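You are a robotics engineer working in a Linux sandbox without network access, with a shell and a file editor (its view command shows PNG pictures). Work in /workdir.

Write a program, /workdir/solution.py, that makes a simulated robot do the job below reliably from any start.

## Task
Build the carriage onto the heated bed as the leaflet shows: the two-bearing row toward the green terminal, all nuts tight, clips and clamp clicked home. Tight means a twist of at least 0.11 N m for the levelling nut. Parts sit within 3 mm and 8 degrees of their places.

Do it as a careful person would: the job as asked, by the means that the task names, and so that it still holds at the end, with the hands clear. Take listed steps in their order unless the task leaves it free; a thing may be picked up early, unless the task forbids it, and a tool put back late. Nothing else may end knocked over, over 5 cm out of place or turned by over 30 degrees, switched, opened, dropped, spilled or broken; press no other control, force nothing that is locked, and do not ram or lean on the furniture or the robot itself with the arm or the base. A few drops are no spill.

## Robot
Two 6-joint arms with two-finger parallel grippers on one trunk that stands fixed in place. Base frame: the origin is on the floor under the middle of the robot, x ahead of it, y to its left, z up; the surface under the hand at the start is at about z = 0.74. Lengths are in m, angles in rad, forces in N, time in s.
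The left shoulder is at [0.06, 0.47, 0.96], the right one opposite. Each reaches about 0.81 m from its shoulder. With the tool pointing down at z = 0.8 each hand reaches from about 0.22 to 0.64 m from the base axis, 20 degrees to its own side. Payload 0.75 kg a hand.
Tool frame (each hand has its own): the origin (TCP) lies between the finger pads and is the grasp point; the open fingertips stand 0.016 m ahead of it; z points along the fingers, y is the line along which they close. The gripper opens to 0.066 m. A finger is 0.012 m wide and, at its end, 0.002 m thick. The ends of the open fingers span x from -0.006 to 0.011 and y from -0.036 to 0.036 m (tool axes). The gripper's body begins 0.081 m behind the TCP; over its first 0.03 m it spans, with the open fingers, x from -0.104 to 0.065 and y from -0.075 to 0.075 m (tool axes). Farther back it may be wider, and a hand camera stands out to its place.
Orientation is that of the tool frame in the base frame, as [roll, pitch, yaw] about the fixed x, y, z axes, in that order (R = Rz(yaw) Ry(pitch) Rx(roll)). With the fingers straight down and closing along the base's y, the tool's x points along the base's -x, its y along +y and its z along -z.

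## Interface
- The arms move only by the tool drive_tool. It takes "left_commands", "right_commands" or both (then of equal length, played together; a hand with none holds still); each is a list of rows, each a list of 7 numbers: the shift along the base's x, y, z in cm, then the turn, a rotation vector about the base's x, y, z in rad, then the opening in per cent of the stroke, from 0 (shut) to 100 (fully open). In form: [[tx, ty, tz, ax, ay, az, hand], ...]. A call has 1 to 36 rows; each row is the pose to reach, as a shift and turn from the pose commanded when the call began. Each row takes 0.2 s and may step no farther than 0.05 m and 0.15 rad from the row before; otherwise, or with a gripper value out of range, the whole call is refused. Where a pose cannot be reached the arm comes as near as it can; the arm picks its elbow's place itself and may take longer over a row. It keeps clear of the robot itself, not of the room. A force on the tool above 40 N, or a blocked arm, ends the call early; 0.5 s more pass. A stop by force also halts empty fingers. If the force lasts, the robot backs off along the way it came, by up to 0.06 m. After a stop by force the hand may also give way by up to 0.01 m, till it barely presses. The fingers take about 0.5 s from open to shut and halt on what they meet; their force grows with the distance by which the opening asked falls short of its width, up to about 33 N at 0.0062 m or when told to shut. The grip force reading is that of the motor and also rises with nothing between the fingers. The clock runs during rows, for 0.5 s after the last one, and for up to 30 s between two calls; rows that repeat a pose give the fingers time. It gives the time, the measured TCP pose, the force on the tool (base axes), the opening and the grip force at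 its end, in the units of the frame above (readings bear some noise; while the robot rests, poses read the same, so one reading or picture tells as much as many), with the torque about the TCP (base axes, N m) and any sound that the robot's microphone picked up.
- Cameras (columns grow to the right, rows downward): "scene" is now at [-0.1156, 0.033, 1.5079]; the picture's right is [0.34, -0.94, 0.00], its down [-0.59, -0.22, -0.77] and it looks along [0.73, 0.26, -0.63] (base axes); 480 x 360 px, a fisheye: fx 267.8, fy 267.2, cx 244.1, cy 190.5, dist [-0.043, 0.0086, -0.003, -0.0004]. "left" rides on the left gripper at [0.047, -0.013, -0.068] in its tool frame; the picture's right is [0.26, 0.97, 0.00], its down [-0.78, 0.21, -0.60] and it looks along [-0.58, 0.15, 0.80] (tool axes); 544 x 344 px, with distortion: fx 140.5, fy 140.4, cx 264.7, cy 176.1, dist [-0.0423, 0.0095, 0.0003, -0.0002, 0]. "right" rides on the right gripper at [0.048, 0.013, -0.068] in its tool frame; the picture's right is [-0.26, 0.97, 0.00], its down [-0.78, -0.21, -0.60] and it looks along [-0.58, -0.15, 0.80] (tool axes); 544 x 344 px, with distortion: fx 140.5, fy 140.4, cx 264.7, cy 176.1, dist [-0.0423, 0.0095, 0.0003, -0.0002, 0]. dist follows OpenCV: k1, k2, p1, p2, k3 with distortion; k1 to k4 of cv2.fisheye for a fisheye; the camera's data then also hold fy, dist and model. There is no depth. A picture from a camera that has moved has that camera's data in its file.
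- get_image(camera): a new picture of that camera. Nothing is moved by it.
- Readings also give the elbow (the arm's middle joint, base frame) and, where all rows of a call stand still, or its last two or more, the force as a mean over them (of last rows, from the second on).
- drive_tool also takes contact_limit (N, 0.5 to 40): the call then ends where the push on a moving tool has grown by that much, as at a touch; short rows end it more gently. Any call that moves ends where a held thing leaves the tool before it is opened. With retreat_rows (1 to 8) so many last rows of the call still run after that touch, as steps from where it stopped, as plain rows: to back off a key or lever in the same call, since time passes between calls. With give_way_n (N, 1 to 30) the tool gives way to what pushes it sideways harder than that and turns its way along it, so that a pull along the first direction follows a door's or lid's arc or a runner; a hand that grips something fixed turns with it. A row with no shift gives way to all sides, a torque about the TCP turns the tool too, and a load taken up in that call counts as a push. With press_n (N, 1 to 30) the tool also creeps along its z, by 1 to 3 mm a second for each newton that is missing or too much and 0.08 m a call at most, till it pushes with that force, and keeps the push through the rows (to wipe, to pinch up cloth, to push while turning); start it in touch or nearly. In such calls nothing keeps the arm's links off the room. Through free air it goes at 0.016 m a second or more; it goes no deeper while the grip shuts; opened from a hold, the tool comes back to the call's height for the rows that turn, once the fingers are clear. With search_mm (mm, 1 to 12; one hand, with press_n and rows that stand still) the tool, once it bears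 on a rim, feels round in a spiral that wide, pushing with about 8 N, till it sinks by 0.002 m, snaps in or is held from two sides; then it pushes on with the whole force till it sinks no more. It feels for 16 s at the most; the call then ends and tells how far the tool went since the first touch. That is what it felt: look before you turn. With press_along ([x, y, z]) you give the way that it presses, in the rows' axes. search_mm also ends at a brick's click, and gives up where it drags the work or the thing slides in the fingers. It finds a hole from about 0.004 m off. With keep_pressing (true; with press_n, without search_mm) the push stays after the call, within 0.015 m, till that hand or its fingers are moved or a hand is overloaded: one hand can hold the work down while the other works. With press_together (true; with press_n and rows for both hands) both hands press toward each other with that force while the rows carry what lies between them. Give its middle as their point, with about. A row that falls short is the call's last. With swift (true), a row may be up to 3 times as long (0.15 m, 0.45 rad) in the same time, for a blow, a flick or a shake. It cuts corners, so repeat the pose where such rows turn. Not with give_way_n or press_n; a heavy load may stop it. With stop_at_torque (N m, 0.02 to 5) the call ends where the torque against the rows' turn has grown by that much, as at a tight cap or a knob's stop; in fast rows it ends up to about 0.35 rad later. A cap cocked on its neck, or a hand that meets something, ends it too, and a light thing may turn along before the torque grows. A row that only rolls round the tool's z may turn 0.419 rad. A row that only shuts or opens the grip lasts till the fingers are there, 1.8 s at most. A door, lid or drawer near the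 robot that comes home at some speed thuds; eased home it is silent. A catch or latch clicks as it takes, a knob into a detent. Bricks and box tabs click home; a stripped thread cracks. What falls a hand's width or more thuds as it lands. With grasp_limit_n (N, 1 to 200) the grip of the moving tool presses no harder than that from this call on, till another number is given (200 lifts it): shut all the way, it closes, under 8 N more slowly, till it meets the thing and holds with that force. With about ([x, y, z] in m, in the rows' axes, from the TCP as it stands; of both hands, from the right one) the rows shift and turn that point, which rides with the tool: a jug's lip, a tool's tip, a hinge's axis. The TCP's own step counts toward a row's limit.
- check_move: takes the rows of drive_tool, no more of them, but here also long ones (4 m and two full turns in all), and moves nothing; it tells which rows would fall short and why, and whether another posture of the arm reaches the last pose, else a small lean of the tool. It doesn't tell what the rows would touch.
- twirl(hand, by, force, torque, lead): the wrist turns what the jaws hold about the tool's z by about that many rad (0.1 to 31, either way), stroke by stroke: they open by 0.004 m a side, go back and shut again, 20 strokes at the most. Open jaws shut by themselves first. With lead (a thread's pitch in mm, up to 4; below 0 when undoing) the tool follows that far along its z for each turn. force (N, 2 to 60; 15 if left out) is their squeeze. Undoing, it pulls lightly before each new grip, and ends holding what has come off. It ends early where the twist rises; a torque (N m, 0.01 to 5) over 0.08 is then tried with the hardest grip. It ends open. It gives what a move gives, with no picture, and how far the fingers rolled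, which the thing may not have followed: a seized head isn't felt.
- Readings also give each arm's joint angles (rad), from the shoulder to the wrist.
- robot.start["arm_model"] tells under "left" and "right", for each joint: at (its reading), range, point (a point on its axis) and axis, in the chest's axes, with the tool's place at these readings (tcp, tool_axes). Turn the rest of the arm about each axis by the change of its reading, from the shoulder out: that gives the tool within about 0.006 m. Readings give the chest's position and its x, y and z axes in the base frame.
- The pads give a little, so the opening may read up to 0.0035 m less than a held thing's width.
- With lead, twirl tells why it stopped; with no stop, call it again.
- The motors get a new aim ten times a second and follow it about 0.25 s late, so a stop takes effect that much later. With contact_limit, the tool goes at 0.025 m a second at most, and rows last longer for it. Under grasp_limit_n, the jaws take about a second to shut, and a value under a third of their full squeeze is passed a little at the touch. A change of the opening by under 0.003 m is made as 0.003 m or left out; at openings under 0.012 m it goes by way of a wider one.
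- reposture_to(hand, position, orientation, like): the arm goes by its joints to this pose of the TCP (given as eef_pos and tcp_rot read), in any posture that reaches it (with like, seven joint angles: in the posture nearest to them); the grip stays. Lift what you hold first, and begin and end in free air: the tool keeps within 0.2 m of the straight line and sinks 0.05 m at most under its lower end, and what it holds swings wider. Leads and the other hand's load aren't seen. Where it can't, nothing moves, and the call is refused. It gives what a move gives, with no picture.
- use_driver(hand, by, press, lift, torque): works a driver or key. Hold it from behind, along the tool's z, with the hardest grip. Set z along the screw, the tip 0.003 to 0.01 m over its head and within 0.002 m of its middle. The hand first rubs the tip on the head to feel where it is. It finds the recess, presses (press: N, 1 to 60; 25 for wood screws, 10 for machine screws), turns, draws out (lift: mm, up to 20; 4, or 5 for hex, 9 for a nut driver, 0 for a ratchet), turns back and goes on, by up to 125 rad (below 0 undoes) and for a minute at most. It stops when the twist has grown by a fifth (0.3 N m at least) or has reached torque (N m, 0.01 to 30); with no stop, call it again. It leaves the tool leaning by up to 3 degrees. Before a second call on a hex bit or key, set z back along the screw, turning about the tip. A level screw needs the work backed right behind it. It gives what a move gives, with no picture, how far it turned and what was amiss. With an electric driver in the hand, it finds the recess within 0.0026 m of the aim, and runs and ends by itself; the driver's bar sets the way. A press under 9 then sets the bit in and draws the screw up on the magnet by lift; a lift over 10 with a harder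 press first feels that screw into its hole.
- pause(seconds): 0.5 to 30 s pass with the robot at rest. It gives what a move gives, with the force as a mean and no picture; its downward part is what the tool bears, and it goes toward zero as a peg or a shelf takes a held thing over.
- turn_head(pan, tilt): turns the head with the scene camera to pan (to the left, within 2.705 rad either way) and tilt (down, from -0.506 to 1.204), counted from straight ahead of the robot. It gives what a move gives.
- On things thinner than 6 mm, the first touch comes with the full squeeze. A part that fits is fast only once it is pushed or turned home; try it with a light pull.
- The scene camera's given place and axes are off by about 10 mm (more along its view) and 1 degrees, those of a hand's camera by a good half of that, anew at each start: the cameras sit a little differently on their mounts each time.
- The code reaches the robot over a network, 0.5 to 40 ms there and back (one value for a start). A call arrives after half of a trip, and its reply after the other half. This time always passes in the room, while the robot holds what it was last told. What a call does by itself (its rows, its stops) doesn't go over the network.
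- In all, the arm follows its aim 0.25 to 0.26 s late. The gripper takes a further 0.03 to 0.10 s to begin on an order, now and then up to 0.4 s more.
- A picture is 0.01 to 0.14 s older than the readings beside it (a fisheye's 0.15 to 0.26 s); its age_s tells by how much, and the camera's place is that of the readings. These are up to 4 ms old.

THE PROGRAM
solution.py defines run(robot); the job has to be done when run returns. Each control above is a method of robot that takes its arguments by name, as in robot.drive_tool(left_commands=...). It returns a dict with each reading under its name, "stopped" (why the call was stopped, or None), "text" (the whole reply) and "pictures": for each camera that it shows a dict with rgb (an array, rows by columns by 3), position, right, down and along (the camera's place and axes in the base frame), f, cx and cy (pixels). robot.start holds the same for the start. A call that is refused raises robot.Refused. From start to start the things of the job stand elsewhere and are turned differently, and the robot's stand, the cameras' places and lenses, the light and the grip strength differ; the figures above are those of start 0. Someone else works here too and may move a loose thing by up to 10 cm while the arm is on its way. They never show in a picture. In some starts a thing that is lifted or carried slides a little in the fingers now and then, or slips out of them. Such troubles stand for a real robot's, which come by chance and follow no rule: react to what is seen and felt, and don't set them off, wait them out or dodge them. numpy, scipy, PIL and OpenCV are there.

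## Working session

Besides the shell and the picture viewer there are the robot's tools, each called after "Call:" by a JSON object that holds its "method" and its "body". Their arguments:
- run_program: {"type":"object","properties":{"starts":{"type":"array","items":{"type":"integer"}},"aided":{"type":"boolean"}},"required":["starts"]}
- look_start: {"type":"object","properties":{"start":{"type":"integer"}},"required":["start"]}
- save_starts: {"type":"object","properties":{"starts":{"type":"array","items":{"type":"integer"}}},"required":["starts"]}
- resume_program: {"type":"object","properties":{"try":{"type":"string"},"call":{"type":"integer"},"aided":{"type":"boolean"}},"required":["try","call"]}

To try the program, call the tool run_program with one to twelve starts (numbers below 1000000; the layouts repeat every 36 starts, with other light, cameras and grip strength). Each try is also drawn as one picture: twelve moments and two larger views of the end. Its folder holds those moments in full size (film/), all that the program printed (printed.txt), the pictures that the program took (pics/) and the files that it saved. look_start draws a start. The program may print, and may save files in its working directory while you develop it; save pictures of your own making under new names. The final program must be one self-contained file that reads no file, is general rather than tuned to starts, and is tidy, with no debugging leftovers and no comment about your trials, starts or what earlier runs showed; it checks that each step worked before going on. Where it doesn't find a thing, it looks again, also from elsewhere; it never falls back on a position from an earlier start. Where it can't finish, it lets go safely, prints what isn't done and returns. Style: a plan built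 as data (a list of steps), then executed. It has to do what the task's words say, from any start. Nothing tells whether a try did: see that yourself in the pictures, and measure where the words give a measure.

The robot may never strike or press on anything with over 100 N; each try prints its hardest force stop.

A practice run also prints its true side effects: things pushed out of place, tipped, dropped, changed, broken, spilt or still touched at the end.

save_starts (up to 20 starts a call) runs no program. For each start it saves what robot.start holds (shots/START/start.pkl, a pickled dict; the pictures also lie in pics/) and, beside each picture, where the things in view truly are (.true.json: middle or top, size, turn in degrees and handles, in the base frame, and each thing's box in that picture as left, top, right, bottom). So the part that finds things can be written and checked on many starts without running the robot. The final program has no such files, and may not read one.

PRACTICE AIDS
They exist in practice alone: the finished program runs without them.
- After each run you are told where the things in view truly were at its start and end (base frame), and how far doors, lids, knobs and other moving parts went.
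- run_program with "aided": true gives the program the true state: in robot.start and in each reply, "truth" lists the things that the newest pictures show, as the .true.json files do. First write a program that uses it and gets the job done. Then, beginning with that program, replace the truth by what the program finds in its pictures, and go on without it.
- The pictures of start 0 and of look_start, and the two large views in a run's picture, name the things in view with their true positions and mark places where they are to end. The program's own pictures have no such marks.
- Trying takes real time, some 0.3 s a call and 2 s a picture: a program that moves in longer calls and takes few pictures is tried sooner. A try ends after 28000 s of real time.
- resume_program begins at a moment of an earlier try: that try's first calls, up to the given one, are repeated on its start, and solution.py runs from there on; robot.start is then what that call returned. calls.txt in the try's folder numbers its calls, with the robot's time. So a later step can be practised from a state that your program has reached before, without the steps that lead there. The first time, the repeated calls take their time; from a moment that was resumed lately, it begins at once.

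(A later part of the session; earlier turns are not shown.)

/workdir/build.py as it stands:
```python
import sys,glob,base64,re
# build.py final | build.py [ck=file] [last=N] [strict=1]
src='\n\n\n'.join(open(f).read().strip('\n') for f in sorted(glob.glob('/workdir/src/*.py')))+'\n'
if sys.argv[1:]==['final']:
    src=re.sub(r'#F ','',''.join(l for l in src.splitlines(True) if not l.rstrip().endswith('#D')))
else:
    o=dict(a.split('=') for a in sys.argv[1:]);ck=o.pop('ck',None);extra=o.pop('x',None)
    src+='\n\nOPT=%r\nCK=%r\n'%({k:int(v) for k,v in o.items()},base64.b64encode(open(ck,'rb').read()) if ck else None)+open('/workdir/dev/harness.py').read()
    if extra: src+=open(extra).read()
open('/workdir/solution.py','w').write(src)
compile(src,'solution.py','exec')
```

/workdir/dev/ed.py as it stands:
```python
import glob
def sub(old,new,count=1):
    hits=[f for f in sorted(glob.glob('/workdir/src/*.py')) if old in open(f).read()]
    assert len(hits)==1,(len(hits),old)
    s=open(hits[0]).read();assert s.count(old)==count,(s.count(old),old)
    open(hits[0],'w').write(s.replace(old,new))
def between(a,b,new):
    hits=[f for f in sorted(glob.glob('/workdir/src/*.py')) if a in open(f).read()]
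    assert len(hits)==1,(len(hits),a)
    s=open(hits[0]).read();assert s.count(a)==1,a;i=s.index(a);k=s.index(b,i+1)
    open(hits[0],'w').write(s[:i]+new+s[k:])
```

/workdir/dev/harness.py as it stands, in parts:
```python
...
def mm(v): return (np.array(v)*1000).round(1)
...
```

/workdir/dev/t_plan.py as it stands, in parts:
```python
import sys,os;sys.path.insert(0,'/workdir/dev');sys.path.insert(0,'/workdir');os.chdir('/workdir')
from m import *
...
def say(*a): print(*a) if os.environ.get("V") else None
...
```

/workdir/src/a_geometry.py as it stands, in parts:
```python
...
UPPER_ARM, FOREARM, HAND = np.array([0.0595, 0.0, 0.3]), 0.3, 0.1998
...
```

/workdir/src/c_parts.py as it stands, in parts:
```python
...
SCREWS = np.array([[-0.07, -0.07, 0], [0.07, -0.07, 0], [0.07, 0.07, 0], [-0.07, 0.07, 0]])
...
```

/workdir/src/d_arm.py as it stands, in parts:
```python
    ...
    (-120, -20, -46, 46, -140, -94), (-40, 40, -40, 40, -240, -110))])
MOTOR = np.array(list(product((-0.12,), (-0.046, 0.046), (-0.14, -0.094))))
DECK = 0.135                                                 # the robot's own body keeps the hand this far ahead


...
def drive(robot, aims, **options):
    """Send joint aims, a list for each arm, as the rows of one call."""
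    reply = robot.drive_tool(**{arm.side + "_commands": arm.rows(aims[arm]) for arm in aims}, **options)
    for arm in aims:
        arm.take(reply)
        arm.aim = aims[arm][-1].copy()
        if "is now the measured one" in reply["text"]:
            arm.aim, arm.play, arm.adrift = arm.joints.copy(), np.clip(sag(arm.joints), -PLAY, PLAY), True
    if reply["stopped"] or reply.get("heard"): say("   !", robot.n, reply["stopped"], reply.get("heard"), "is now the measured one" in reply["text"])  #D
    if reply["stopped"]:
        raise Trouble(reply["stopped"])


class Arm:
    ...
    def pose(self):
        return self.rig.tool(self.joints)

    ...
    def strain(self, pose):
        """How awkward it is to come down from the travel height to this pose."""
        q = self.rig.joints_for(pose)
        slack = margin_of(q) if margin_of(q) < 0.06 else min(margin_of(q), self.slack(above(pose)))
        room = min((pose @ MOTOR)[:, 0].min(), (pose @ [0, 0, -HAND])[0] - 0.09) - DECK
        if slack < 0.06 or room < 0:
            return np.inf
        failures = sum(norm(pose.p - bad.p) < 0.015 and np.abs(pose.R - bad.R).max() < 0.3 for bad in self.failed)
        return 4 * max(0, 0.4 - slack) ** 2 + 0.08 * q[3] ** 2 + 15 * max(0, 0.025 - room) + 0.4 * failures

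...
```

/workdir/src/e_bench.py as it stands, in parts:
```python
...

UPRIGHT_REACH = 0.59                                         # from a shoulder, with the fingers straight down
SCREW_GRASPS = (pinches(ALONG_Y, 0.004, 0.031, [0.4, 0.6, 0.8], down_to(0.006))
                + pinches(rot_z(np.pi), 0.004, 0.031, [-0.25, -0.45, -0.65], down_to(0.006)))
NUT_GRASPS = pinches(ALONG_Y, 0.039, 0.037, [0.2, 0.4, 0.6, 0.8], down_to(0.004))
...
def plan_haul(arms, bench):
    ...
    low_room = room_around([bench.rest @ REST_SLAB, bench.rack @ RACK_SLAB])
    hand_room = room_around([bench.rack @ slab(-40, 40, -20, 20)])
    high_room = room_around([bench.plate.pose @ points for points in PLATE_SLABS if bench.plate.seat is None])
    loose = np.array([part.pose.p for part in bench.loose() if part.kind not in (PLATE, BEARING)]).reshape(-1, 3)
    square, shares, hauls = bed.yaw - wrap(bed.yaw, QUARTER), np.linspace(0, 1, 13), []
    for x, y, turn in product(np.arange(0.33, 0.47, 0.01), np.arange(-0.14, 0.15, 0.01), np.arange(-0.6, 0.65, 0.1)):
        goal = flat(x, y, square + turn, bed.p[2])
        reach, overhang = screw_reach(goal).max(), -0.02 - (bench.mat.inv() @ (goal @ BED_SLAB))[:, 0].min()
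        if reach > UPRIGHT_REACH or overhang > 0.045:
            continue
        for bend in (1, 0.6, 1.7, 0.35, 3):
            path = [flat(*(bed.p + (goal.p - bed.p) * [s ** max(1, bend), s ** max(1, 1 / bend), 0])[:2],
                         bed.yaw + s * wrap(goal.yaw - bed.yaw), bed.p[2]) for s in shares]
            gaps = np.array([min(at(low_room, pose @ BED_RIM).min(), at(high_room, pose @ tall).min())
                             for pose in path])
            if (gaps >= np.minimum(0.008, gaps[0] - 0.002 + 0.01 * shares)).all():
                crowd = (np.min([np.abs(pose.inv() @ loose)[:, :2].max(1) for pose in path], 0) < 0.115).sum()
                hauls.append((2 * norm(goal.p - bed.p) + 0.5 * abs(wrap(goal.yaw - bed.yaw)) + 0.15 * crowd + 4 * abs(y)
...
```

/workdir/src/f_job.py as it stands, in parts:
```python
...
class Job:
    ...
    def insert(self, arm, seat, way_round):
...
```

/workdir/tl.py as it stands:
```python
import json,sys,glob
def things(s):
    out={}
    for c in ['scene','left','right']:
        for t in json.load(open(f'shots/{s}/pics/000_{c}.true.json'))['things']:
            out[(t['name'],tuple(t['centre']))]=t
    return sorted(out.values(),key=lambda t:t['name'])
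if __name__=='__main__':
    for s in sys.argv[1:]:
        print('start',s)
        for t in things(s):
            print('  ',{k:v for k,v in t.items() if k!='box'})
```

```bash
cd /workdir && cat > /tmp/e.py <<'EOF'
import sys;sys.path.insert(0,'/workdir/dev')
from ed import *
sub('''MOTOR = np.array(list(product((-0.12,), (-0.046, 0.046), (-0.14, -0.094))))
DECK = 0.135                                                 # the robot's own body keeps the hand this far ahead
''','''BULGES = np.array([*product((-0.12,), (-0.046, 0.046), (-0.14, -0.094)), (0, 0, -0.08), (0, 0, -HAND)])
AHEAD = np.array([0.157] * 4 + [0.248, 0.225])               # the least x that the robot's own body leaves to each
''')
sub('''        room = min((pose @ MOTOR)[:, 0].min(), (pose @ [0, 0, -HAND])[0] - 0.09) - DECK
''','''        room = ((pose @ BULGES)[:, 0] - AHEAD).min()
''')
sub("15 * max(0, 0.025 - room) + 0.4 * failures","25 * max(0, 0.015 - room) + 0.6 * failures")
sub('''        if reach > UPRIGHT_REACH or overhang > 0.045:
''','''        if reach > UPRIGHT_REACH or overhang > 0.045 or (goal @ SCREWS)[:, 0].min() < NEAREST_NUT:
''')
sub('''UPRIGHT_REACH = 0.59                                         # from a shoulder, with the fingers straight down
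''','''UPRIGHT_REACH = 0.59                                         # from a shoulder, with the fingers straight down
NEAREST_NUT = 0.266                                          # the least x at which a hand can turn round
''')
sub('''    if reply["stopped"] or reply.get("heard"): say(''','''    if "out of reach" in reply["text"]: say("   !! short", robot.n, [l[:170] for l in reply["text"].splitlines() if "out of reach" in l], [mm(a.pose.p) for a in aims])  #D
    if reply["stopped"] or reply.get("heard"): say(''')
EOF
python3 /tmp/e.py && python3 build.py && (export OMP_NUM_THREADS=1; python3 dev/t_plan.py $(seq 0 17) > /tmp/p1a.txt & python3 dev/t_plan.py $(seq 18 35) > /tmp/p1b.txt; wait); cat /tmp/p0a.txt /tmp/p0b.txt | sed 's/ [0-9]*s\b//g' > /tmp/p0.txt;  cat /tmp/p1a.txt /tmp/p1b.txt | sed 's/ [0-9]*s\b//g' > /tmp/p1.txt; diff /tmp/p0.txt /tmp/p1.txt | grep '^>' | cut -c1-250
```

```text
> 9 bed->0.34,0.10,d3 r0.562 x0.270 c0.1 c0.2 |spac . . . . |plat l0.4(-0.1,-0.1) |nut . . . . |bear . . . |clip . *r2.0(-0.2,-0.2) . *l1.7(0.0,0.0) . |clam *r2.1(0.9,-0.7) l0.4(-0.0,0.0)
> 15 bed->0.39,0.00,d-1 r0.566 x0.320 c0.1 |spac . . . . |plat l0.4(-0.0,-0.0) |nut . . . . |bear . . . |clip . . *r2.3(0.4,0.4) . |clam *l2.1(-0.7,0.9) l0.3(-0.2,-0.2)
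> 20 bed->0.35,-0.06,d-1 r0.565 x0.267 c0.2 c0.2 |spac . . . . |plat l0.5(-0.1,-0.1) |nut . . . . |bear . . . |clip *r1.7(-0.0,-0.0) . *l1.9(0.0,0.0) . *l1.8(0.0,0.0) . |clam *l3.0(0.0,0.0) *r2.0(0.9,-0.7) r0.4(-0.2,-0.2)
> 24 bed->0.41,0.02,d8 r0.584 x0.333 c0.1 c0.1 |spac . . . . |plat l0.6(-0.1,-0.1) |nut . . . . |bear . . . |clip . *l2.6(-0.0,-0.0) . *r2.7(0.2,0.2) r1.6(0.9,-0.7) |clam *l2.3(-0.7,0.9) l0.4(-0.0,-0.0)
> 26 bed->0.39,0.00,d0 r0.566 x0.320 c0.1 c0.1 c0.1 c0.1 |spac . . . . |plat l0.4(-0.1,-0.1) |nut . . . . |bear . . . |clip . . *l1.8(0.0,0.0) . |clam *l2.8(0.0,0.0) l2.1(-0.7,0.9)
> 28 bed->0.39,0.00,d-3 r0.566 x0.320 c0.1 c0.1 c0.1 c0.1 c0.1 c0.2 |spac . . . . |plat l0.4(-0.1,-0.1) |nut . . . . |bear . . . |clip . . *r2.2(-0.4,-0.4) . |clam *l2.8(0.0,0.0) l2.1(-0.7,0.9)
> 30 bed->0.39,0.00,d2 r0.566 x0.320 c0.1 c0.1 c0.1 c0.2 |spac . . . . |plat l0.4(-0.0,-0.0) |nut . . . . |bear . . . |clip . . l1.7(0.7,-0.9) |clam *l2.7(0.0,0.0) *l1.7(0.9,-0.7) l0.2(-0.0,0.0)
> 32 bed->0.38,0.02,d-1 r0.564 x0.297 c0.1 c0.1 |spac . . . . |plat l0.4(-0.1,-0.1) |nut . . . . |bear . . . |clip r1.8(0.9,-0.7) *r2.3(-0.0,-0.0) r1.3(0.7,-0.9) *r2.6(0.0,0.0) *r1.7(0.9,-0.7) . |clam *l2.0(0.9,-0.7) l0.4(-0.2,-0.2)
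```

```bash
cd /workdir && python3 dev/dry.py 1 9 20 2>&1 | tail; python3 build.py
```

```text
1 The carriage is built.
   sim s 990 joint routes 4 gap 0.019
9 The carriage is built.
   sim s 1021 joint routes 5 gap 0.001
20 The carriage is built.
   sim s 992 joint routes 1 gap 0.043
```

Call:
{"method": "run_program", "body": {"starts": [122,124,125,126,127,129,130,133,134,135,136,138], "aided": true}}

```text
start 122: the program ran to its end; ended at 1292 s after 783 calls; force stops 0; side effects: none; picture: runs/053_start122/film.png
truly, at the start (base frame, m): heated bed middle [0.559, -0.021, 0.76], turned -82.0 degrees; carriage plate middle [0.553, 0.191, 0.762], turned -94.0 degrees; silicone spacer middle [0.416, 0.092, 0.749], turned 112.0 degrees; silicone spacer middle [0.306, 0.181, 0.749], turned 58.0 degrees; silicone spacer middle [0.369, 0.005, 0.749], turned -61.0 degrees; silicone spacer middle [0.33, 0.051, 0.749], turned -29.0 degrees; linear bearing middle [0.326, -0.22, 0.752], turned -174.0 degrees; linear bearing middle [0.366, -0.217, 0.752], turned -174.0 degrees; linear bearing middle [0.406, -0.213, 0.752], turned -174.0 degrees; levelling nut middle [0.589, -0.276, 0.748], turned -30.0 degrees; levelling nut middle [0.632, -0.357, 0.748], turned 98.0 degrees; levelling nut middle [0.342, -0.081, 0.748], turned 171.0 degrees; levelling nut middle [0.579, -0.178, 0.748], turned -161.0 degrees; bearing clip middle [0.463, -0.282, 0.747], turned -64.0 degrees; bearing clip middle [0.443, -0.156, 0.747], turned 108.0 degrees; bearing clip middle [0.354, -0.312, 0.747], turned 10.0 degrees
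truly, at the end (base frame, m): heated bed middle [0.373, -0.003, 0.76], turned -85.0 degrees; carriage plate middle [0.373, -0.002, 0.77], turned -85.0 degrees; silicone spacer middle [0.297, 0.061, 0.753], turned 116.0 degrees; silicone spacer middle [0.449, -0.066, 0.753], turned 8.0 degrees; silicone spacer middle [0.31, -0.078, 0.753], turned 162.0 degrees; linear bearing middle [0.344, -0.004, 0.777], turned -175.0 degrees; linear bearing middle [0.405, -0.028, 0.777], turned 5.0 degrees; linear bearing middle [0.4, 0.03, 0.777], turned 5.0 degrees; levelling nut middle [0.297, 0.061, 0.774], turned -11.0 degrees; levelling nut middle [0.437, 0.073, 0.774], turned -163.0 degrees; levelling nut middle [0.449, -0.066, 0.774], turned -44.0 degrees; levelling nut middle [0.31, -0.079, 0.774], turned 23.0 degrees; bearing clip middle [0.401, 0.03, 0.778], turned -85.0 degrees; bearing clip middle [0.343, -0.005, 0.778], turned -85.0 degrees; bearing clip middle [0.406, -0.028, 0.778], turned -85.0 degrees; belt clamp middle [0.373, -0.002, 0.775], turned -85.0 degrees
The carriage is built.

start 124: the program ran to its end; ended at 1295 s after 790 calls; force stops 0; side effects: none; picture: runs/053_start124/film.png
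truly, at the start (base frame, m): heated bed middle [0.54, 0.015, 0.76], turned -90.0 degrees; carriage plate middle [0.498, 0.254, 0.762], turned -84.0 degrees; silicone spacer middle [0.418, 0.135, 0.749], turned 42.0 degrees; silicone spacer middle [0.377, 0.098, 0.749], turned 80.0 degrees; silicone spacer middle [0.326, -0.023, 0.749], turned 153.0 degrees; silicone spacer middle [0.37, 0.274, 0.749], turned -8.0 degrees; linear bearing middle [0.37, -0.222, 0.752], turned 150.0 degrees; linear bearing middle [0.404, -0.242, 0.752], turned 150.0 degrees; linear bearing middle [0.439, -0.262, 0.752], turned 150.0 degrees; levelling nut middle [0.342, 0.166, 0.748], turned 155.0 degrees; levelling nut middle [0.575, -0.217, 0.748], turned -83.0 degrees; levelling nut middle [0.344, -0.103, 0.748], turned 111.0 degrees; levelling nut middle [0.697, -0.214, 0.748], turned -78.0 degrees; bearing clip middle [0.317, 0.252, 0.747], turned -121.0 degrees; bearing clip middle [0.602, -0.134, 0.747], turned -129.0 degrees; bearing clip middle [0.554, -0.152, 0.747], turned -2.0 degrees
truly, at the end (base frame, m): heated bed middle [0.382, 0.023, 0.76], turned -98.0 degrees; carriage plate middle [0.381, 0.023, 0.77], turned -98.0 degrees; silicone spacer middle [0.461, 0.083, 0.753], turned -167.0 degrees; silicone spacer middle [0.302, -0.036, 0.753], turned -128.0 degrees; silicone spacer middle [0.441, -0.056, 0.753], turned -76.0 degrees; silicone spacer middle [0.321, 0.102, 0.753], turned -39.0 degrees; linear bearing middle [0.351, 0.026, 0.777], turned -8.0 degrees; linear bearing middle [0.415, 0.048, 0.777], turned -8.0 degrees; linear bearing middle [0.407, -0.01, 0.777], turned 172.0 degrees; levelling nut middle [0.322, 0.102, 0.774], turned 98.0 degrees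; levelling nut middle [0.303, -0.037, 0.774], turned 108.0 degrees; levelling nut middle [0.441, -0.056, 0.774], turned -159.0 degrees; levelling nut middle [0.461, 0.083, 0.774], turned -112.0 degrees; bearing clip middle [0.407, -0.01, 0.778], turned 83.0 degrees; bearing clip middle [0.415, 0.048, 0.778], turned -98.0 degrees; bearing clip middle [0.352, 0.027, 0.778], turned -98.0 degrees
The carriage is built.

start 125: the program ran to its end; ended at 2067 s after 1182 calls; force stops 0; side effects: none; picture: runs/053_start125/film.png
truly, at the start (base frame, m): heated bed middle [0.573, -0.059, 0.76], turned -92.0 degrees; carriage plate middle [0.569, 0.135, 0.762], turned -92.0 degrees; silicone spacer middle [0.356, 0.008, 0.749], turned 39.0 degrees; silicone spacer middle [0.307, 0.198, 0.749], turned -149.0 degrees; silicone spacer middle [0.339, 0.063, 0.749], turned -1.0 degrees; silicone spacer middle [0.41, 0.162, 0.749], turned -77.0 degrees; linear bearing middle [0.341, -0.178, 0.752], turned -175.0 degrees; linear bearing middle [0.381, -0.175, 0.752], turned -175.0 degrees; linear bearing middle [0.421, -0.171, 0.752], turned -175.0 degrees; levelling nut middle [0.413, -0.244, 0.748], turned -120.0 degrees; levelling nut middle [0.516, -0.256, 0.748], turned 124.0 degrees; levelling nut middle [0.413, 0.043, 0.748], turned -98.0 degrees; levelling nut middle [0.687, -0.219, 0.748], turned 141.0 degrees; bearing clip middle [0.397, 0.275, 0.747], turned 176.0 degrees; bearing clip middle [0.318, -0.052, 0.747], turned 79.0 degrees; bearing clip middle [0.4, -0.078, 0.747], turned -70.0 degrees
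truly, at the end (base frame, m): heated bed middle [0.373, -0.004, 0.76], turned -85.0 degrees; carriage plate middle [0.373, -0.004, 0.77], turned -85.0 degrees; silicone spacer middle [0.308, -0.079, 0.753], turned -157.0 degrees; silicone spacer middle [0.297, 0.06, 0.753], turned -167.0 degrees; silicone spacer middle [0.448, -0.069, 0.753], turned -177.0 degrees; linear bearing middle [0.405, -0.031, 0.777], turned 5.0 degrees; linear bearing middle [0.343, -0.006, 0.777], turned -175.0 degrees; linear bearing middle [0.4, 0.028, 0.777], turned 5.0 degrees; levelling nut middle [0.297, 0.06, 0.774], turned 107.0 degrees; levelling nut middle [0.448, -0.069, 0.774], turned 51.0 degrees; levelling nut middle [0.437, 0.071, 0.774], turned 70.0 degrees; levelling nut middle [0.308, -0.08, 0.774], turned -51.0 degrees; bearing clip middle [0.405, -0.03, 0.778], turned 95.0 degrees; bearing clip middle [0.343, -0.006, 0.778], turned 95.0 degrees; bearing clip middle [0.4, 0.027, 0.778], turned -85.0 degrees; belt clamp middle [0.373, -0.004, 0.775], turned -85.0 degrees
draw the bed within reach: a clip is no longer where it was
lay in bearing 2: stopped in row 5 (right hand): the held thing left the tool; the commanded pose is now the measured one
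lay in bearing 2: stopped in row 5 (right hand): the held thing left the tool; the commanded pose is now the measured one
lay in bearing 2: stopped in row 4 (right hand): the held thing left the tool; the commanded pose is now the measured one
The carriage is built.

start 126: the program ran to its end; ended at 1505 s after 889 calls; force stops 0; side effects: none; picture: runs/053_start126/film.png
truly, at the start (base frame, m): heated bed middle [0.521, 0.037, 0.76], turned -91.0 degrees; carriage plate middle [0.498, 0.251, 0.762], turned -93.0 degrees; silicone spacer middle [0.296, 0.037, 0.749], turned 31.0 degrees; silicone spacer middle [0.303, 0.224, 0.749], turned 171.0 degrees; silicone spacer middle [0.386, 0.241, 0.749], turned 97.0 degrees; silicone spacer middle [0.299, -0.069, 0.749], turned 47.0 degrees; linear bearing middle [0.347, -0.187, 0.752], turned -179.0 degrees; linear bearing middle [0.387, -0.186, 0.752], turned -179.0 degrees; linear bearing middle [0.427, -0.185, 0.752], turned -179.0 degrees; levelling nut middle [0.286, -0.233, 0.748], turned -71.0 degrees; levelling nut middle [0.486, -0.219, 0.748], turned 135.0 degrees; levelling nut middle [0.479, -0.119, 0.748], turned 156.0 degrees; levelling nut middle [0.645, -0.262, 0.748], turned -130.0 degrees; bearing clip middle [0.377, 0.131, 0.747], turned 158.0 degrees; bearing clip middle [0.615, -0.184, 0.747], turned -22.0 degrees; bearing clip middle [0.543, -0.101, 0.747], turned 165.0 degrees
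truly, at the end (base frame, m): heated bed middle [0.374, -0.001, 0.76], turned -90.0 degrees; carriage plate middle [0.374, -0.001, 0.77], turned -91.0 degrees; silicone spacer middle [0.303, -0.07, 0.753], turned -99.0 degrees; silicone spacer middle [0.304, 0.07, 0.753], turned 73.0 degrees; silicone spacer middle [0.442, -0.071, 0.753], turned -158.0 degrees; linear bearing middle [0.404, 0.028, 0.777], turned -1.0 degrees; linear bearing middle [0.403, -0.031, 0.777], turned -1.0 degrees; linear bearing middle [0.344, -0.001, 0.777], turned 179.0 degrees; levelling nut middle [0.443, -0.071, 0.774], turned 39.0 degrees; levelling nut middle [0.303, -0.07, 0.774], turned 114.0 degrees; levelling nut middle [0.304, 0.07, 0.774], turned -87.0 degrees; levelling nut middle [0.444, 0.069, 0.774], turned -116.0 degrees; bearing clip middle [0.403, -0.03, 0.778], turned 89.0 degrees; bearing clip middle [0.344, -0.001, 0.778], turned -90.0 degrees; bearing clip middle [0.404, 0.028, 0.778], turned -91.0 degrees; belt clamp middle [0.374, -0.001, 0.775], turned 89.0 degrees
lay in bearing 1: stopped in row 4 (right hand): the held thing left the tool; the commanded pose is now the measured one
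The carriage is built.

start 127: the program ran to its end; ended at 1326 s after 812 calls; force stops 0; side effects: none; picture: runs/053_start127/film.png
truly, at the start (base frame, m): heated bed middle [0.49, 0.065, 0.76], turned -90.0 degrees; carriage plate middle [0.516, 0.279, 0.762], turned -95.0 degrees; silicone spacer middle [0.321, 0.305, 0.749], turned -83.0 degrees; silicone spacer middle [0.309, 0.237, 0.749], turned -133.0 degrees; silicone spacer middle [0.426, -0.075, 0.749], turned 67.0 degrees; silicone spacer middle [0.356, 0.039, 0.749], turned 146.0 degrees; linear bearing middle [0.322, -0.128, 0.752], turned 166.0 degrees; linear bearing middle [0.36, -0.137, 0.752], turned 166.0 degrees; linear bearing middle [0.399, -0.147, 0.752], turned 166.0 degrees; levelling nut middle [0.301, 0.107, 0.748], turned -144.0 degrees; levelling nut middle [0.528, -0.206, 0.748], turned 9.0 degrees; levelling nut middle [0.318, -0.22, 0.748], turned 94.0 degrees; levelling nut middle [0.309, -0.029, 0.748], turned 166.0 degrees; bearing clip middle [0.274, 0.292, 0.747], turned 115.0 degrees; bearing clip middle [0.311, 0.031, 0.747], turned -76.0 degrees; belt clamp middle [0.279, 0.173, 0.746], turned -161.0 degrees
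truly, at the end (base frame, m): heated bed middle [0.373, 0.015, 0.76], turned -93.0 degrees; carriage plate middle [0.373, 0.015, 0.77], turned -93.0 degrees; silicone spacer middle [0.3, -0.051, 0.753], turned 6.0 degrees; silicone spacer middle [0.446, 0.082, 0.753], turned 66.0 degrees; silicone spacer middle [0.439, -0.058, 0.753], turned 132.0 degrees; silicone spacer middle [0.306, 0.089, 0.753], turned 170.0 degrees; linear bearing middle [0.404, 0.043, 0.777], turned -2.0 degrees; linear bearing middle [0.343, 0.016, 0.777], turned -3.0 degrees; linear bearing middle [0.401, -0.016, 0.777], turned 177.0 degrees; levelling nut middle [0.447, 0.082, 0.774], turned -33.0 degrees; levelling nut middle [0.3, -0.051, 0.774], turned -104.0 degrees; levelling nut middle [0.44, -0.058, 0.774], turned 177.0 degrees; levelling nut middle [0.307, 0.088, 0.774], turned -92.0 degrees; bearing clip middle [0.401, -0.016, 0.778], turned 88.0 degrees; bearing clip middle [0.404, 0.042, 0.778], turned -93.0 degrees; bearing clip middle [0.343, 0.016, 0.778], turned 87.0 degrees
The carriage is built.

start 129: the program ran to its end; ended at 1476 s after 834 calls; force stops 0; side effects: none; picture: runs/053_start129/film.png
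truly, at the start (base frame, m): heated bed middle [0.501, -0.091, 0.76], turned -89.0 degrees; carriage plate middle [0.551, 0.119, 0.762], turned -76.0 degrees; silicone spacer middle [0.335, -0.117, 0.749], turned 100.0 degrees; silicone spacer middle [0.382, -0.004, 0.749], turned 87.0 degrees; silicone spacer middle [0.651, -0.096, 0.749], turned 125.0 degrees; silicone spacer middle [0.307, 0.061, 0.749], turned -102.0 degrees; linear bearing middle [0.435, -0.302, 0.752], turned -176.0 degrees; linear bearing middle [0.475, -0.299, 0.752], turned -176.0 degrees; linear bearing middle [0.515, -0.296, 0.752], turned -176.0 degrees; levelling nut middle [0.412, 0.071, 0.748], turned 103.0 degrees; levelling nut middle [0.365, -0.263, 0.748], turned -126.0 degrees; levelling nut middle [0.635, -0.205, 0.748], turned 156.0 degrees; levelling nut middle [0.744, -0.292, 0.748], turned 82.0 degrees; bearing clip middle [0.397, 0.151, 0.747], turned 125.0 degrees; bearing clip middle [0.69, -0.24, 0.747], turned -1.0 degrees; bearing clip middle [0.304, -0.071, 0.747], turned 5.0 degrees
truly, at the end (base frame, m): heated bed middle [0.365, -0.122, 0.76], turned -93.0 degrees; carriage plate middle [0.366, -0.121, 0.77], turned -93.0 degrees; silicone spacer middle [0.3, -0.047, 0.753], turned -138.0 degrees; linear bearing middle [0.335, -0.119, 0.777], turned -3.0 degrees; linear bearing middle [0.393, -0.152, 0.777], turned -4.0 degrees; linear bearing middle [0.397, -0.094, 0.777], turned -3.0 degrees; levelling nut middle [0.299, -0.048, 0.774], turned -177.0 degrees; levelling nut middle [0.439, -0.056, 0.774], turned -24.0 degrees; levelling nut middle [0.431, -0.196, 0.774], turned -46.0 degrees; levelling nut middle [0.291, -0.187, 0.774], turned -131.0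 degrees; bearing clip middle [0.397, -0.094, 0.778], turned 87.0 degrees; bearing clip middle [0.394, -0.152, 0.778], turned 87.0 degrees; bearing clip middle [0.336, -0.12, 0.778], turned 87.0 degrees; belt clamp middle [0.366, -0.121, 0.775], turned 86.0 degrees; orange terminal block middle [0.355, -0.425, 0.75], turned -97.0 degrees; green terminal block middle [0.355, -0.485, 0.75], turned -82.0 degrees
The carriage is built.

start 130: the program ran to its end; ended at 1536 s after 926 calls; force stops 0; side effects: none; picture: runs/053_start130/film.png
truly, at the start (base frame, m): heated bed middle [0.528, -0.031, 0.76], turned -91.0 degrees; carriage plate middle [0.509, 0.201, 0.762], turned -106.0 degrees; silicone spacer middle [0.398, -0.136, 0.749], turned 143.0 degrees; silicone spacer middle [0.373, 0.245, 0.749], turned 49.0 degrees; silicone spacer middle [0.432, -0.152, 0.749], turned -175.0 degrees; linear bearing middle [0.34, -0.234, 0.752], turned 179.0 degrees; linear bearing middle [0.38, -0.235, 0.752], turned 179.0 degrees; linear bearing middle [0.42, -0.236, 0.752], turned 179.0 degrees; levelling nut middle [0.366, -0.074, 0.748], turned -116.0 degrees; levelling nut middle [0.566, -0.232, 0.748], turned -85.0 degrees; levelling nut middle [0.517, -0.32, 0.748], turned -95.0 degrees; levelling nut middle [0.659, -0.336, 0.748], turned -77.0 degrees; bearing clip middle [0.508, -0.175, 0.747], turned 36.0 degrees; bearing clip middle [0.315, 0.007, 0.747], turned 9.0 degrees; bearing clip middle [0.4, -0.333, 0.747], turned -93.0 degrees; belt clamp middle [0.36, 0.137, 0.746], turned 169.0 degrees
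truly, at the end (base frame, m): heated bed middle [0.376, 0.016, 0.76], turned -95.0 degrees; carriage plate middle [0.375, 0.017, 0.77], turned -95.0 degrees; silicone spacer middle [0.299, -0.048, 0.753], turned 161.0 degrees; silicone spacer middle [0.312, 0.092, 0.753], turned 42.0 degrees; silicone spacer middle [0.439, -0.059, 0.753], turned -25.0 degrees; silicone spacer middle [0.451, 0.081, 0.753], turned 45.0 degrees; linear bearing middle [0.345, 0.019, 0.777], turned -5.0 degrees; linear bearing middle [0.402, -0.015, 0.777], turned -5.0 degrees; linear bearing middle [0.408, 0.044, 0.777], turned -5.0 degrees; levelling nut middle [0.3, -0.047, 0.774], turned -168.0 degrees; levelling nut middle [0.439, -0.059, 0.774], turned -130.0 degrees; levelling nut middle [0.312, 0.092, 0.774], turned 108.0 degrees; levelling nut middle [0.451, 0.08, 0.774], turned -32.0 degrees; bearing clip middle [0.407, 0.043, 0.778], turned -95.0 degrees; bearing clip middle [0.403, -0.014, 0.778], turned 86.0 degrees; bearing clip middle [0.345, 0.02, 0.778], turned -95.0 degrees
put on spacer 2: a spacer is no longer where it was
The carriage is built.

start 133: the program ran to its end; ended at 1337 s after 750 calls; force stops 0; side effects: none; picture: runs/053_start133/film.png
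truly, at the start (base frame, m): heated bed middle [0.521, -0.008, 0.76], turned -119.0 degrees; carriage plate middle [0.551, 0.224, 0.762], turned -88.0 degrees; silicone spacer middle [0.377, 0.277, 0.749], turned -64.0 degrees; silicone spacer middle [0.363, 0.2, 0.749], turned -112.0 degrees; silicone spacer middle [0.327, 0.138, 0.749], turned 69.0 degrees; silicone spacer middle [0.425, 0.212, 0.749], turned 51.0 degrees; linear bearing middle [0.326, -0.199, 0.752], turned 179.0 degrees; linear bearing middle [0.366, -0.2, 0.752], turned 179.0 degrees; linear bearing middle [0.406, -0.201, 0.752], turned 179.0 degrees; levelling nut middle [0.404, -0.274, 0.748], turned -158.0 degrees; levelling nut middle [0.482, -0.217, 0.748], turned 171.0 degrees; levelling nut middle [0.707, -0.224, 0.748], turned -20.0 degrees; levelling nut middle [0.642, -0.202, 0.748], turned -159.0 degrees; bearing clip middle [0.369, -0.005, 0.747], turned 8.0 degrees; bearing clip middle [0.33, -0.129, 0.747], turned -49.0 degrees; bearing clip middle [0.368, 0.123, 0.747], turned -5.0 degrees
truly, at the end (base frame, m): heated bed middle [0.378, 0.009, 0.76], turned -97.0 degrees; carriage plate middle [0.551, 0.224, 0.762], turned -88.0 degrees; linear bearing middle [0.326, -0.199, 0.752], turned 179.0 degrees; linear bearing middle [0.366, -0.2, 0.752], turned 179.0 degrees; linear bearing middle [0.406, -0.201, 0.752], turned 179.0 degrees; levelling nut middle [0.404, -0.274, 0.748], turned -158.0 degrees; levelling nut middle [0.482, -0.217, 0.748], turned 171.0 degrees; levelling nut middle [0.707, -0.224, 0.748], turned -20.0 degrees; levelling nut middle [0.642, -0.202, 0.748], turned -159.0 degrees; bearing clip middle [0.318, 0.188, 0.747], turned -28.0 degrees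; bearing clip middle [0.33, -0.129, 0.747], turned -49.0 degrees; bearing clip middle [0.408, 0.18, 0.747], turned -31.0 degrees; belt clamp middle [0.461, -0.15, 0.746], turned 90.0 degrees; green terminal block middle [0.355, -0.385, 0.75], turned -82.0 degrees; orange terminal block middle [0.355, -0.325, 0.75], turned -97.0 degrees; red stepper driver middle [0.42, -0.385, 0.746], turned -84.0 degrees
put on spacer 1: no spacer is in sight
put on spacer 1: no way was found to move a spacer
put on spacer 1: a spacer did not go onto its seat
put on spacer 1: no spacer is in sight
put on spacer 1: no way was found to move a spacer
Not done: put on spacer 1; put on spacer 2; put on spacer 3; put on spacer 4; put on the plate; put on nut 1; put on nut 2; put on nut 3; put on nut 4; tighten nut 1; tighten nut 3; tighten nut 2; tighten nut 4; lay in bearing 1; lay in bearing 2; lay in bearing 3; click home clip 1; click home clip 2; click home clip 3; click home the belt clamp; check the carriage

start 134: the program ran to its end; ended at 1053 s after 613 calls; force stops 0; side effects: none; picture: runs/053_start134/film.png
truly, at the start (base frame, m): heated bed middle [0.49, -0.035, 0.76], turned -90.0 degrees; carriage plate middle [0.547, 0.185, 0.762], turned -88.0 degrees; silicone spacer middle [0.274, -0.031, 0.749], turned -54.0 degrees; silicone spacer middle [0.337, 0.235, 0.749], turned 33.0 degrees; silicone spacer middle [0.634, 0.049, 0.749], turned -78.0 degrees; silicone spacer middle [0.303, -0.122, 0.749], turned 46.0 degrees; linear bearing middle [0.384, -0.198, 0.752], turned 158.0 degrees; linear bearing middle [0.422, -0.213, 0.752], turned 158.0 degrees; linear bearing middle [0.459, -0.228, 0.752], turned 158.0 degrees; levelling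 nut middle [0.325, -0.011, 0.748], turned 73.0 degrees; levelling nut middle [0.599, -0.208, 0.748], turned -46.0 degrees; levelling nut middle [0.497, -0.291, 0.748], turned 14.0 degrees; levelling nut middle [0.302, -0.27, 0.748], turned 27.0 degrees; bearing clip middle [0.317, 0.056, 0.747], turned -62.0 degrees; bearing clip middle [0.431, 0.14, 0.747], turned -171.0 degrees; bearing clip middle [0.356, -0.104, 0.747], turned -90.0 degrees
truly, at the end (base frame, m): heated bed middle [0.394, -0.001, 0.76], turned -90.0 degrees; carriage plate middle [0.547, 0.185, 0.762], turned -88.0 degrees; silicone spacer middle [0.463, 0.07, 0.753], turned -101.0 degrees; silicone spacer middle [0.323, 0.079, 0.753], turned 14.0 degrees; silicone spacer middle [0.324, -0.072, 0.753], turned 46.0 degrees; linear bearing middle [0.384, -0.198, 0.752], turned 158.0 degrees; linear bearing middle [0.422, -0.213, 0.752], turned 158.0 degrees; linear bearing middle [0.459, -0.228, 0.752], turned 158.0 degrees; levelling nut middle [0.355, 0.161, 0.748], turned 97.0 degrees; levelling nut middle [0.599, -0.208, 0.748], turned -46.0 degrees; levelling nut middle [0.497, -0.291, 0.748], turned 14.0 degrees; levelling nut middle [0.302, -0.27, 0.748], turned 27.0 degrees; bearing clip middle [0.403, 0.229, 0.747], turned -89.0 degrees; bearing clip middle [0.431, 0.14, 0.747], turned -171.0 degrees; bearing clip middle [0.306, -0.19, 0.747], turned -178.0 degrees; belt clamp middle [0.265, 0.151, 0.746], turned -161.0 degrees
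put on spacer 4: a spacer does not sit on its seat
put on spacer 4: the fingers did not get down beside a spacer
put on spacer 4: a spacer is no longer where it was
put on spacer 4: no way was found to move a spacer
put on spacer 4: no way was found to move a spacer
Not done: put on spacer 4; put on the plate; put on nut 1; put on nut 2; put on nut 3; put on nut 4; tighten nut 1; tighten nut 3; tighten nut 2; tighten nut 4; lay in bearing 1; lay in bearing 2; lay in bearing 3; click home clip 1; click home clip 2; click home clip 3; click home the belt clamp; check the carriage

start 135: the program ran to its end; ended at 1438 s after 877 calls; force stops 0; side effects: none; picture: runs/053_start135/film.png
truly, at the start (base frame, m): heated bed middle [0.478, -0.066, 0.76], turned -88.0 degrees; carriage plate middle [0.512, 0.148, 0.762], turned -93.0 degrees; silicone spacer middle [0.29, 0.108, 0.749], turned -97.0 degrees; silicone spacer middle [0.386, 0.173, 0.749], turned -115.0 degrees; silicone spacer middle [0.353, -0.022, 0.749], turned 127.0 degrees; silicone spacer middle [0.366, 0.133, 0.749], turned 70.0 degrees; linear bearing middle [0.314, -0.286, 0.752], turned 163.0 degrees; linear bearing middle [0.352, -0.298, 0.752], turned 163.0 degrees; linear bearing middle [0.391, -0.309, 0.752], turned 163.0 degrees; levelling nut middle [0.285, -0.145, 0.748], turned -113.0 degrees; levelling nut middle [0.511, -0.359, 0.748], turned -87.0 degrees; levelling nut middle [0.469, -0.238, 0.748], turned -85.0 degrees; levelling nut middle [0.451, -0.373, 0.748], turned 12.0 degrees; bearing clip middle [0.292, 0.012, 0.747], turned -26.0 degrees; bearing clip middle [0.356, -0.221, 0.747], turned 100.0 degrees; bearing clip middle [0.572, -0.199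, 0.747], turned 69.0 degrees
truly, at the end (base frame, m): heated bed middle [0.351, -0.011, 0.76], turned -97.0 degrees; carriage plate middle [0.351, -0.011, 0.77], turned -97.0 degrees; silicone spacer middle [0.412, -0.089, 0.753], turned 32.0 degrees; silicone spacer middle [0.429, 0.05, 0.753], turned 20.0 degrees; silicone spacer middle [0.273, -0.072, 0.753], turned -34.0 degrees; silicone spacer middle [0.289, 0.067, 0.753], turned 41.0 degrees; linear bearing middle [0.378, -0.043, 0.777], turned 172.0 degrees; linear bearing middle [0.321, -0.007, 0.777], turned 173.0 degrees; linear bearing middle [0.384, 0.015, 0.777], turned -7.0 degrees; levelling nut middle [0.412, -0.089, 0.774], turned -141.0 degrees; levelling nut middle [0.289, 0.066, 0.774], turned 111.0 degrees; levelling nut middle [0.273, -0.073, 0.774], turned -123.0 degrees; levelling nut middle [0.428, 0.05, 0.774], turned -168.0 degrees; bearing clip middle [0.322, -0.008, 0.778], turned 84.0 degrees; bearing clip middle [0.385, 0.014, 0.778], turned -96.0 degrees; bearing clip middle [0.378, -0.043, 0.778], turned 84.0 degrees
put on nut 1: a nut is no longer where it was
The carriage is built.

start 136: the program ran to its end; ended at 1741 s after 1016 calls; force stops 0; side effects: none; picture: runs/053_start136/film.png
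truly, at the start (base frame, m): heated bed middle [0.501, 0.034, 0.76], turned -87.0 degrees; carriage plate middle [0.46, 0.26, 0.762], turned -90.0 degrees; silicone spacer middle [0.28, -0.064, 0.749], turned 130.0 degrees; silicone spacer middle [0.263, 0.245, 0.749], turned -119.0 degrees; silicone spacer middle [0.305, 0.257, 0.749], turned 127.0 degrees; silicone spacer middle [0.373, -0.004, 0.749], turned 78.0 degrees; linear bearing middle [0.42, -0.21, 0.752], turned -176.0 degrees; linear bearing middle [0.46, -0.207, 0.752], turned -176.0 degrees; linear bearing middle [0.5, -0.204, 0.752], turned -176.0 degrees; levelling nut middle [0.326, -0.223, 0.748], turned 87.0 degrees; levelling nut middle [0.283, -0.118, 0.748], turned 160.0 degrees; levelling nut middle [0.357, -0.086, 0.748], turned 162.0 degrees; levelling nut middle [0.549, -0.129, 0.748], turned -23.0 degrees; bearing clip middle [0.27, 0.121, 0.747], turned -99.0 degrees; bearing clip middle [0.332, 0.094, 0.747], turned -31.0 degrees; bearing clip middle [0.641, -0.206, 0.747], turned 79.0 degrees
truly, at the end (base frame, m): heated bed middle [0.388, 0.004, 0.76], turned -92.0 degrees; carriage plate middle [0.388, 0.004, 0.77], turned -92.0 degrees; silicone spacer middle [0.32, 0.076, 0.753], turned -137.0 degrees; silicone spacer middle [0.315, -0.064, 0.753], turned -96.0 degrees; linear bearing middle [0.358, 0.005, 0.777], turned -1.0 degrees; linear bearing middle [0.416, -0.026, 0.777], turned -2.0 degrees; linear bearing middle [0.419, 0.033, 0.777], turned -2.0 degrees; levelling nut middle [0.456, -0.069, 0.774], turned -69.0 degrees; levelling nut middle [0.46, 0.071, 0.774], turned 124.0 degrees; levelling nut middle [0.316, -0.064, 0.774], turned 128.0 degrees; levelling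 nut middle [0.32, 0.076, 0.774], turned -56.0 degrees; bearing clip middle [0.418, 0.032, 0.778], turned 89.0 degrees; bearing clip middle [0.417, -0.026, 0.778], turned 89.0 degrees; bearing clip middle [0.358, 0.005, 0.778], turned -92.0 degrees; belt clamp middle [0.388, 0.004, 0.775], turned 88.0 degrees; green terminal block middle [0.305, -0.385, 0.75], turned -82.0 degrees
put on the plate: stopped in row 5 (left hand): the held thing left the tool; the commanded pose is now the measured one
lay in bearing 1: stopped in row 8 (right hand): the held thing left the tool; the commanded pose is now the measured one
The carriage is built.

start 138: the program ran to its end; ended at 1609 s after 922 calls; force stops 0; side effects: none; picture: runs/053_start138/film.png
truly, at the start (base frame, m): heated bed middle [0.521, -0.013, 0.76], turned 88.0 degrees; carriage plate middle [0.511, 0.205, 0.762], turned -80.0 degrees; silicone spacer middle [0.319, 0.098, 0.749], turned 56.0 degrees; silicone spacer middle [0.267, 0.219, 0.749], turned 69.0 degrees; silicone spacer middle [0.268, 0.007, 0.749], turned -85.0 degrees; silicone spacer middle [0.369, 0.066, 0.749], turned 124.0 degrees; linear bearing middle [0.384, -0.166, 0.752], turned 152.0 degrees; linear bearing middle [0.42, -0.184, 0.752], turned 152.0 degrees; linear bearing middle [0.455, -0.203, 0.752], turned 152.0 degrees; levelling nut middle [0.528, -0.324, 0.748], turned 2.0 degrees; levelling nut middle [0.289, -0.259, 0.748], turned 37.0 degrees; levelling nut middle [0.56, -0.173, 0.748], turned -82.0 degrees; levelling nut middle [0.593, -0.312, 0.748], turned 66.0 degrees; bearing clip middle [0.369, 0.213, 0.747], turned -19.0 degrees; bearing clip middle [0.382, 0.014, 0.747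], turned -88.0 degrees; bearing clip middle [0.638, -0.146, 0.747], turned 16.0 degrees
truly, at the end (base frame, m): heated bed middle [0.387, 0.008, 0.76], turned 89.0 degrees; carriage plate middle [0.387, 0.008, 0.77], turned 89.0 degrees; silicone spacer middle [0.318, 0.079, 0.753], turned 67.0 degrees; silicone spacer middle [0.316, -0.06, 0.753], turned -37.0 degrees; linear bearing middle [0.417, 0.008, 0.777], turned -1.0 degrees; linear bearing middle [0.357, 0.038, 0.777], turned -1.0 degrees; linear bearing middle [0.357, -0.02, 0.777], turned -1.0 degrees; levelling nut middle [0.455, -0.064, 0.774], turned 23.0 degrees; levelling nut middle [0.458, 0.076, 0.774], turned -162.0 degrees; levelling nut middle [0.315, -0.061, 0.774], turned 86.0 degrees; levelling nut middle [0.318, 0.079, 0.774], turned 153.0 degrees; bearing clip middle [0.417, 0.008, 0.778], turned 89.0 degrees; bearing clip middle [0.357, -0.02, 0.778], turned 89.0 degrees; bearing clip middle [0.358, 0.038, 0.778], turned -91.0 degrees; belt clamp middle [0.387, 0.008, 0.775], turned -91.0 degrees; orange terminal block middle [0.305, -0.375, 0.75], turned -97.0 degrees
draw the bed within reach: a clip is no longer where it was
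The carriage is built.
```

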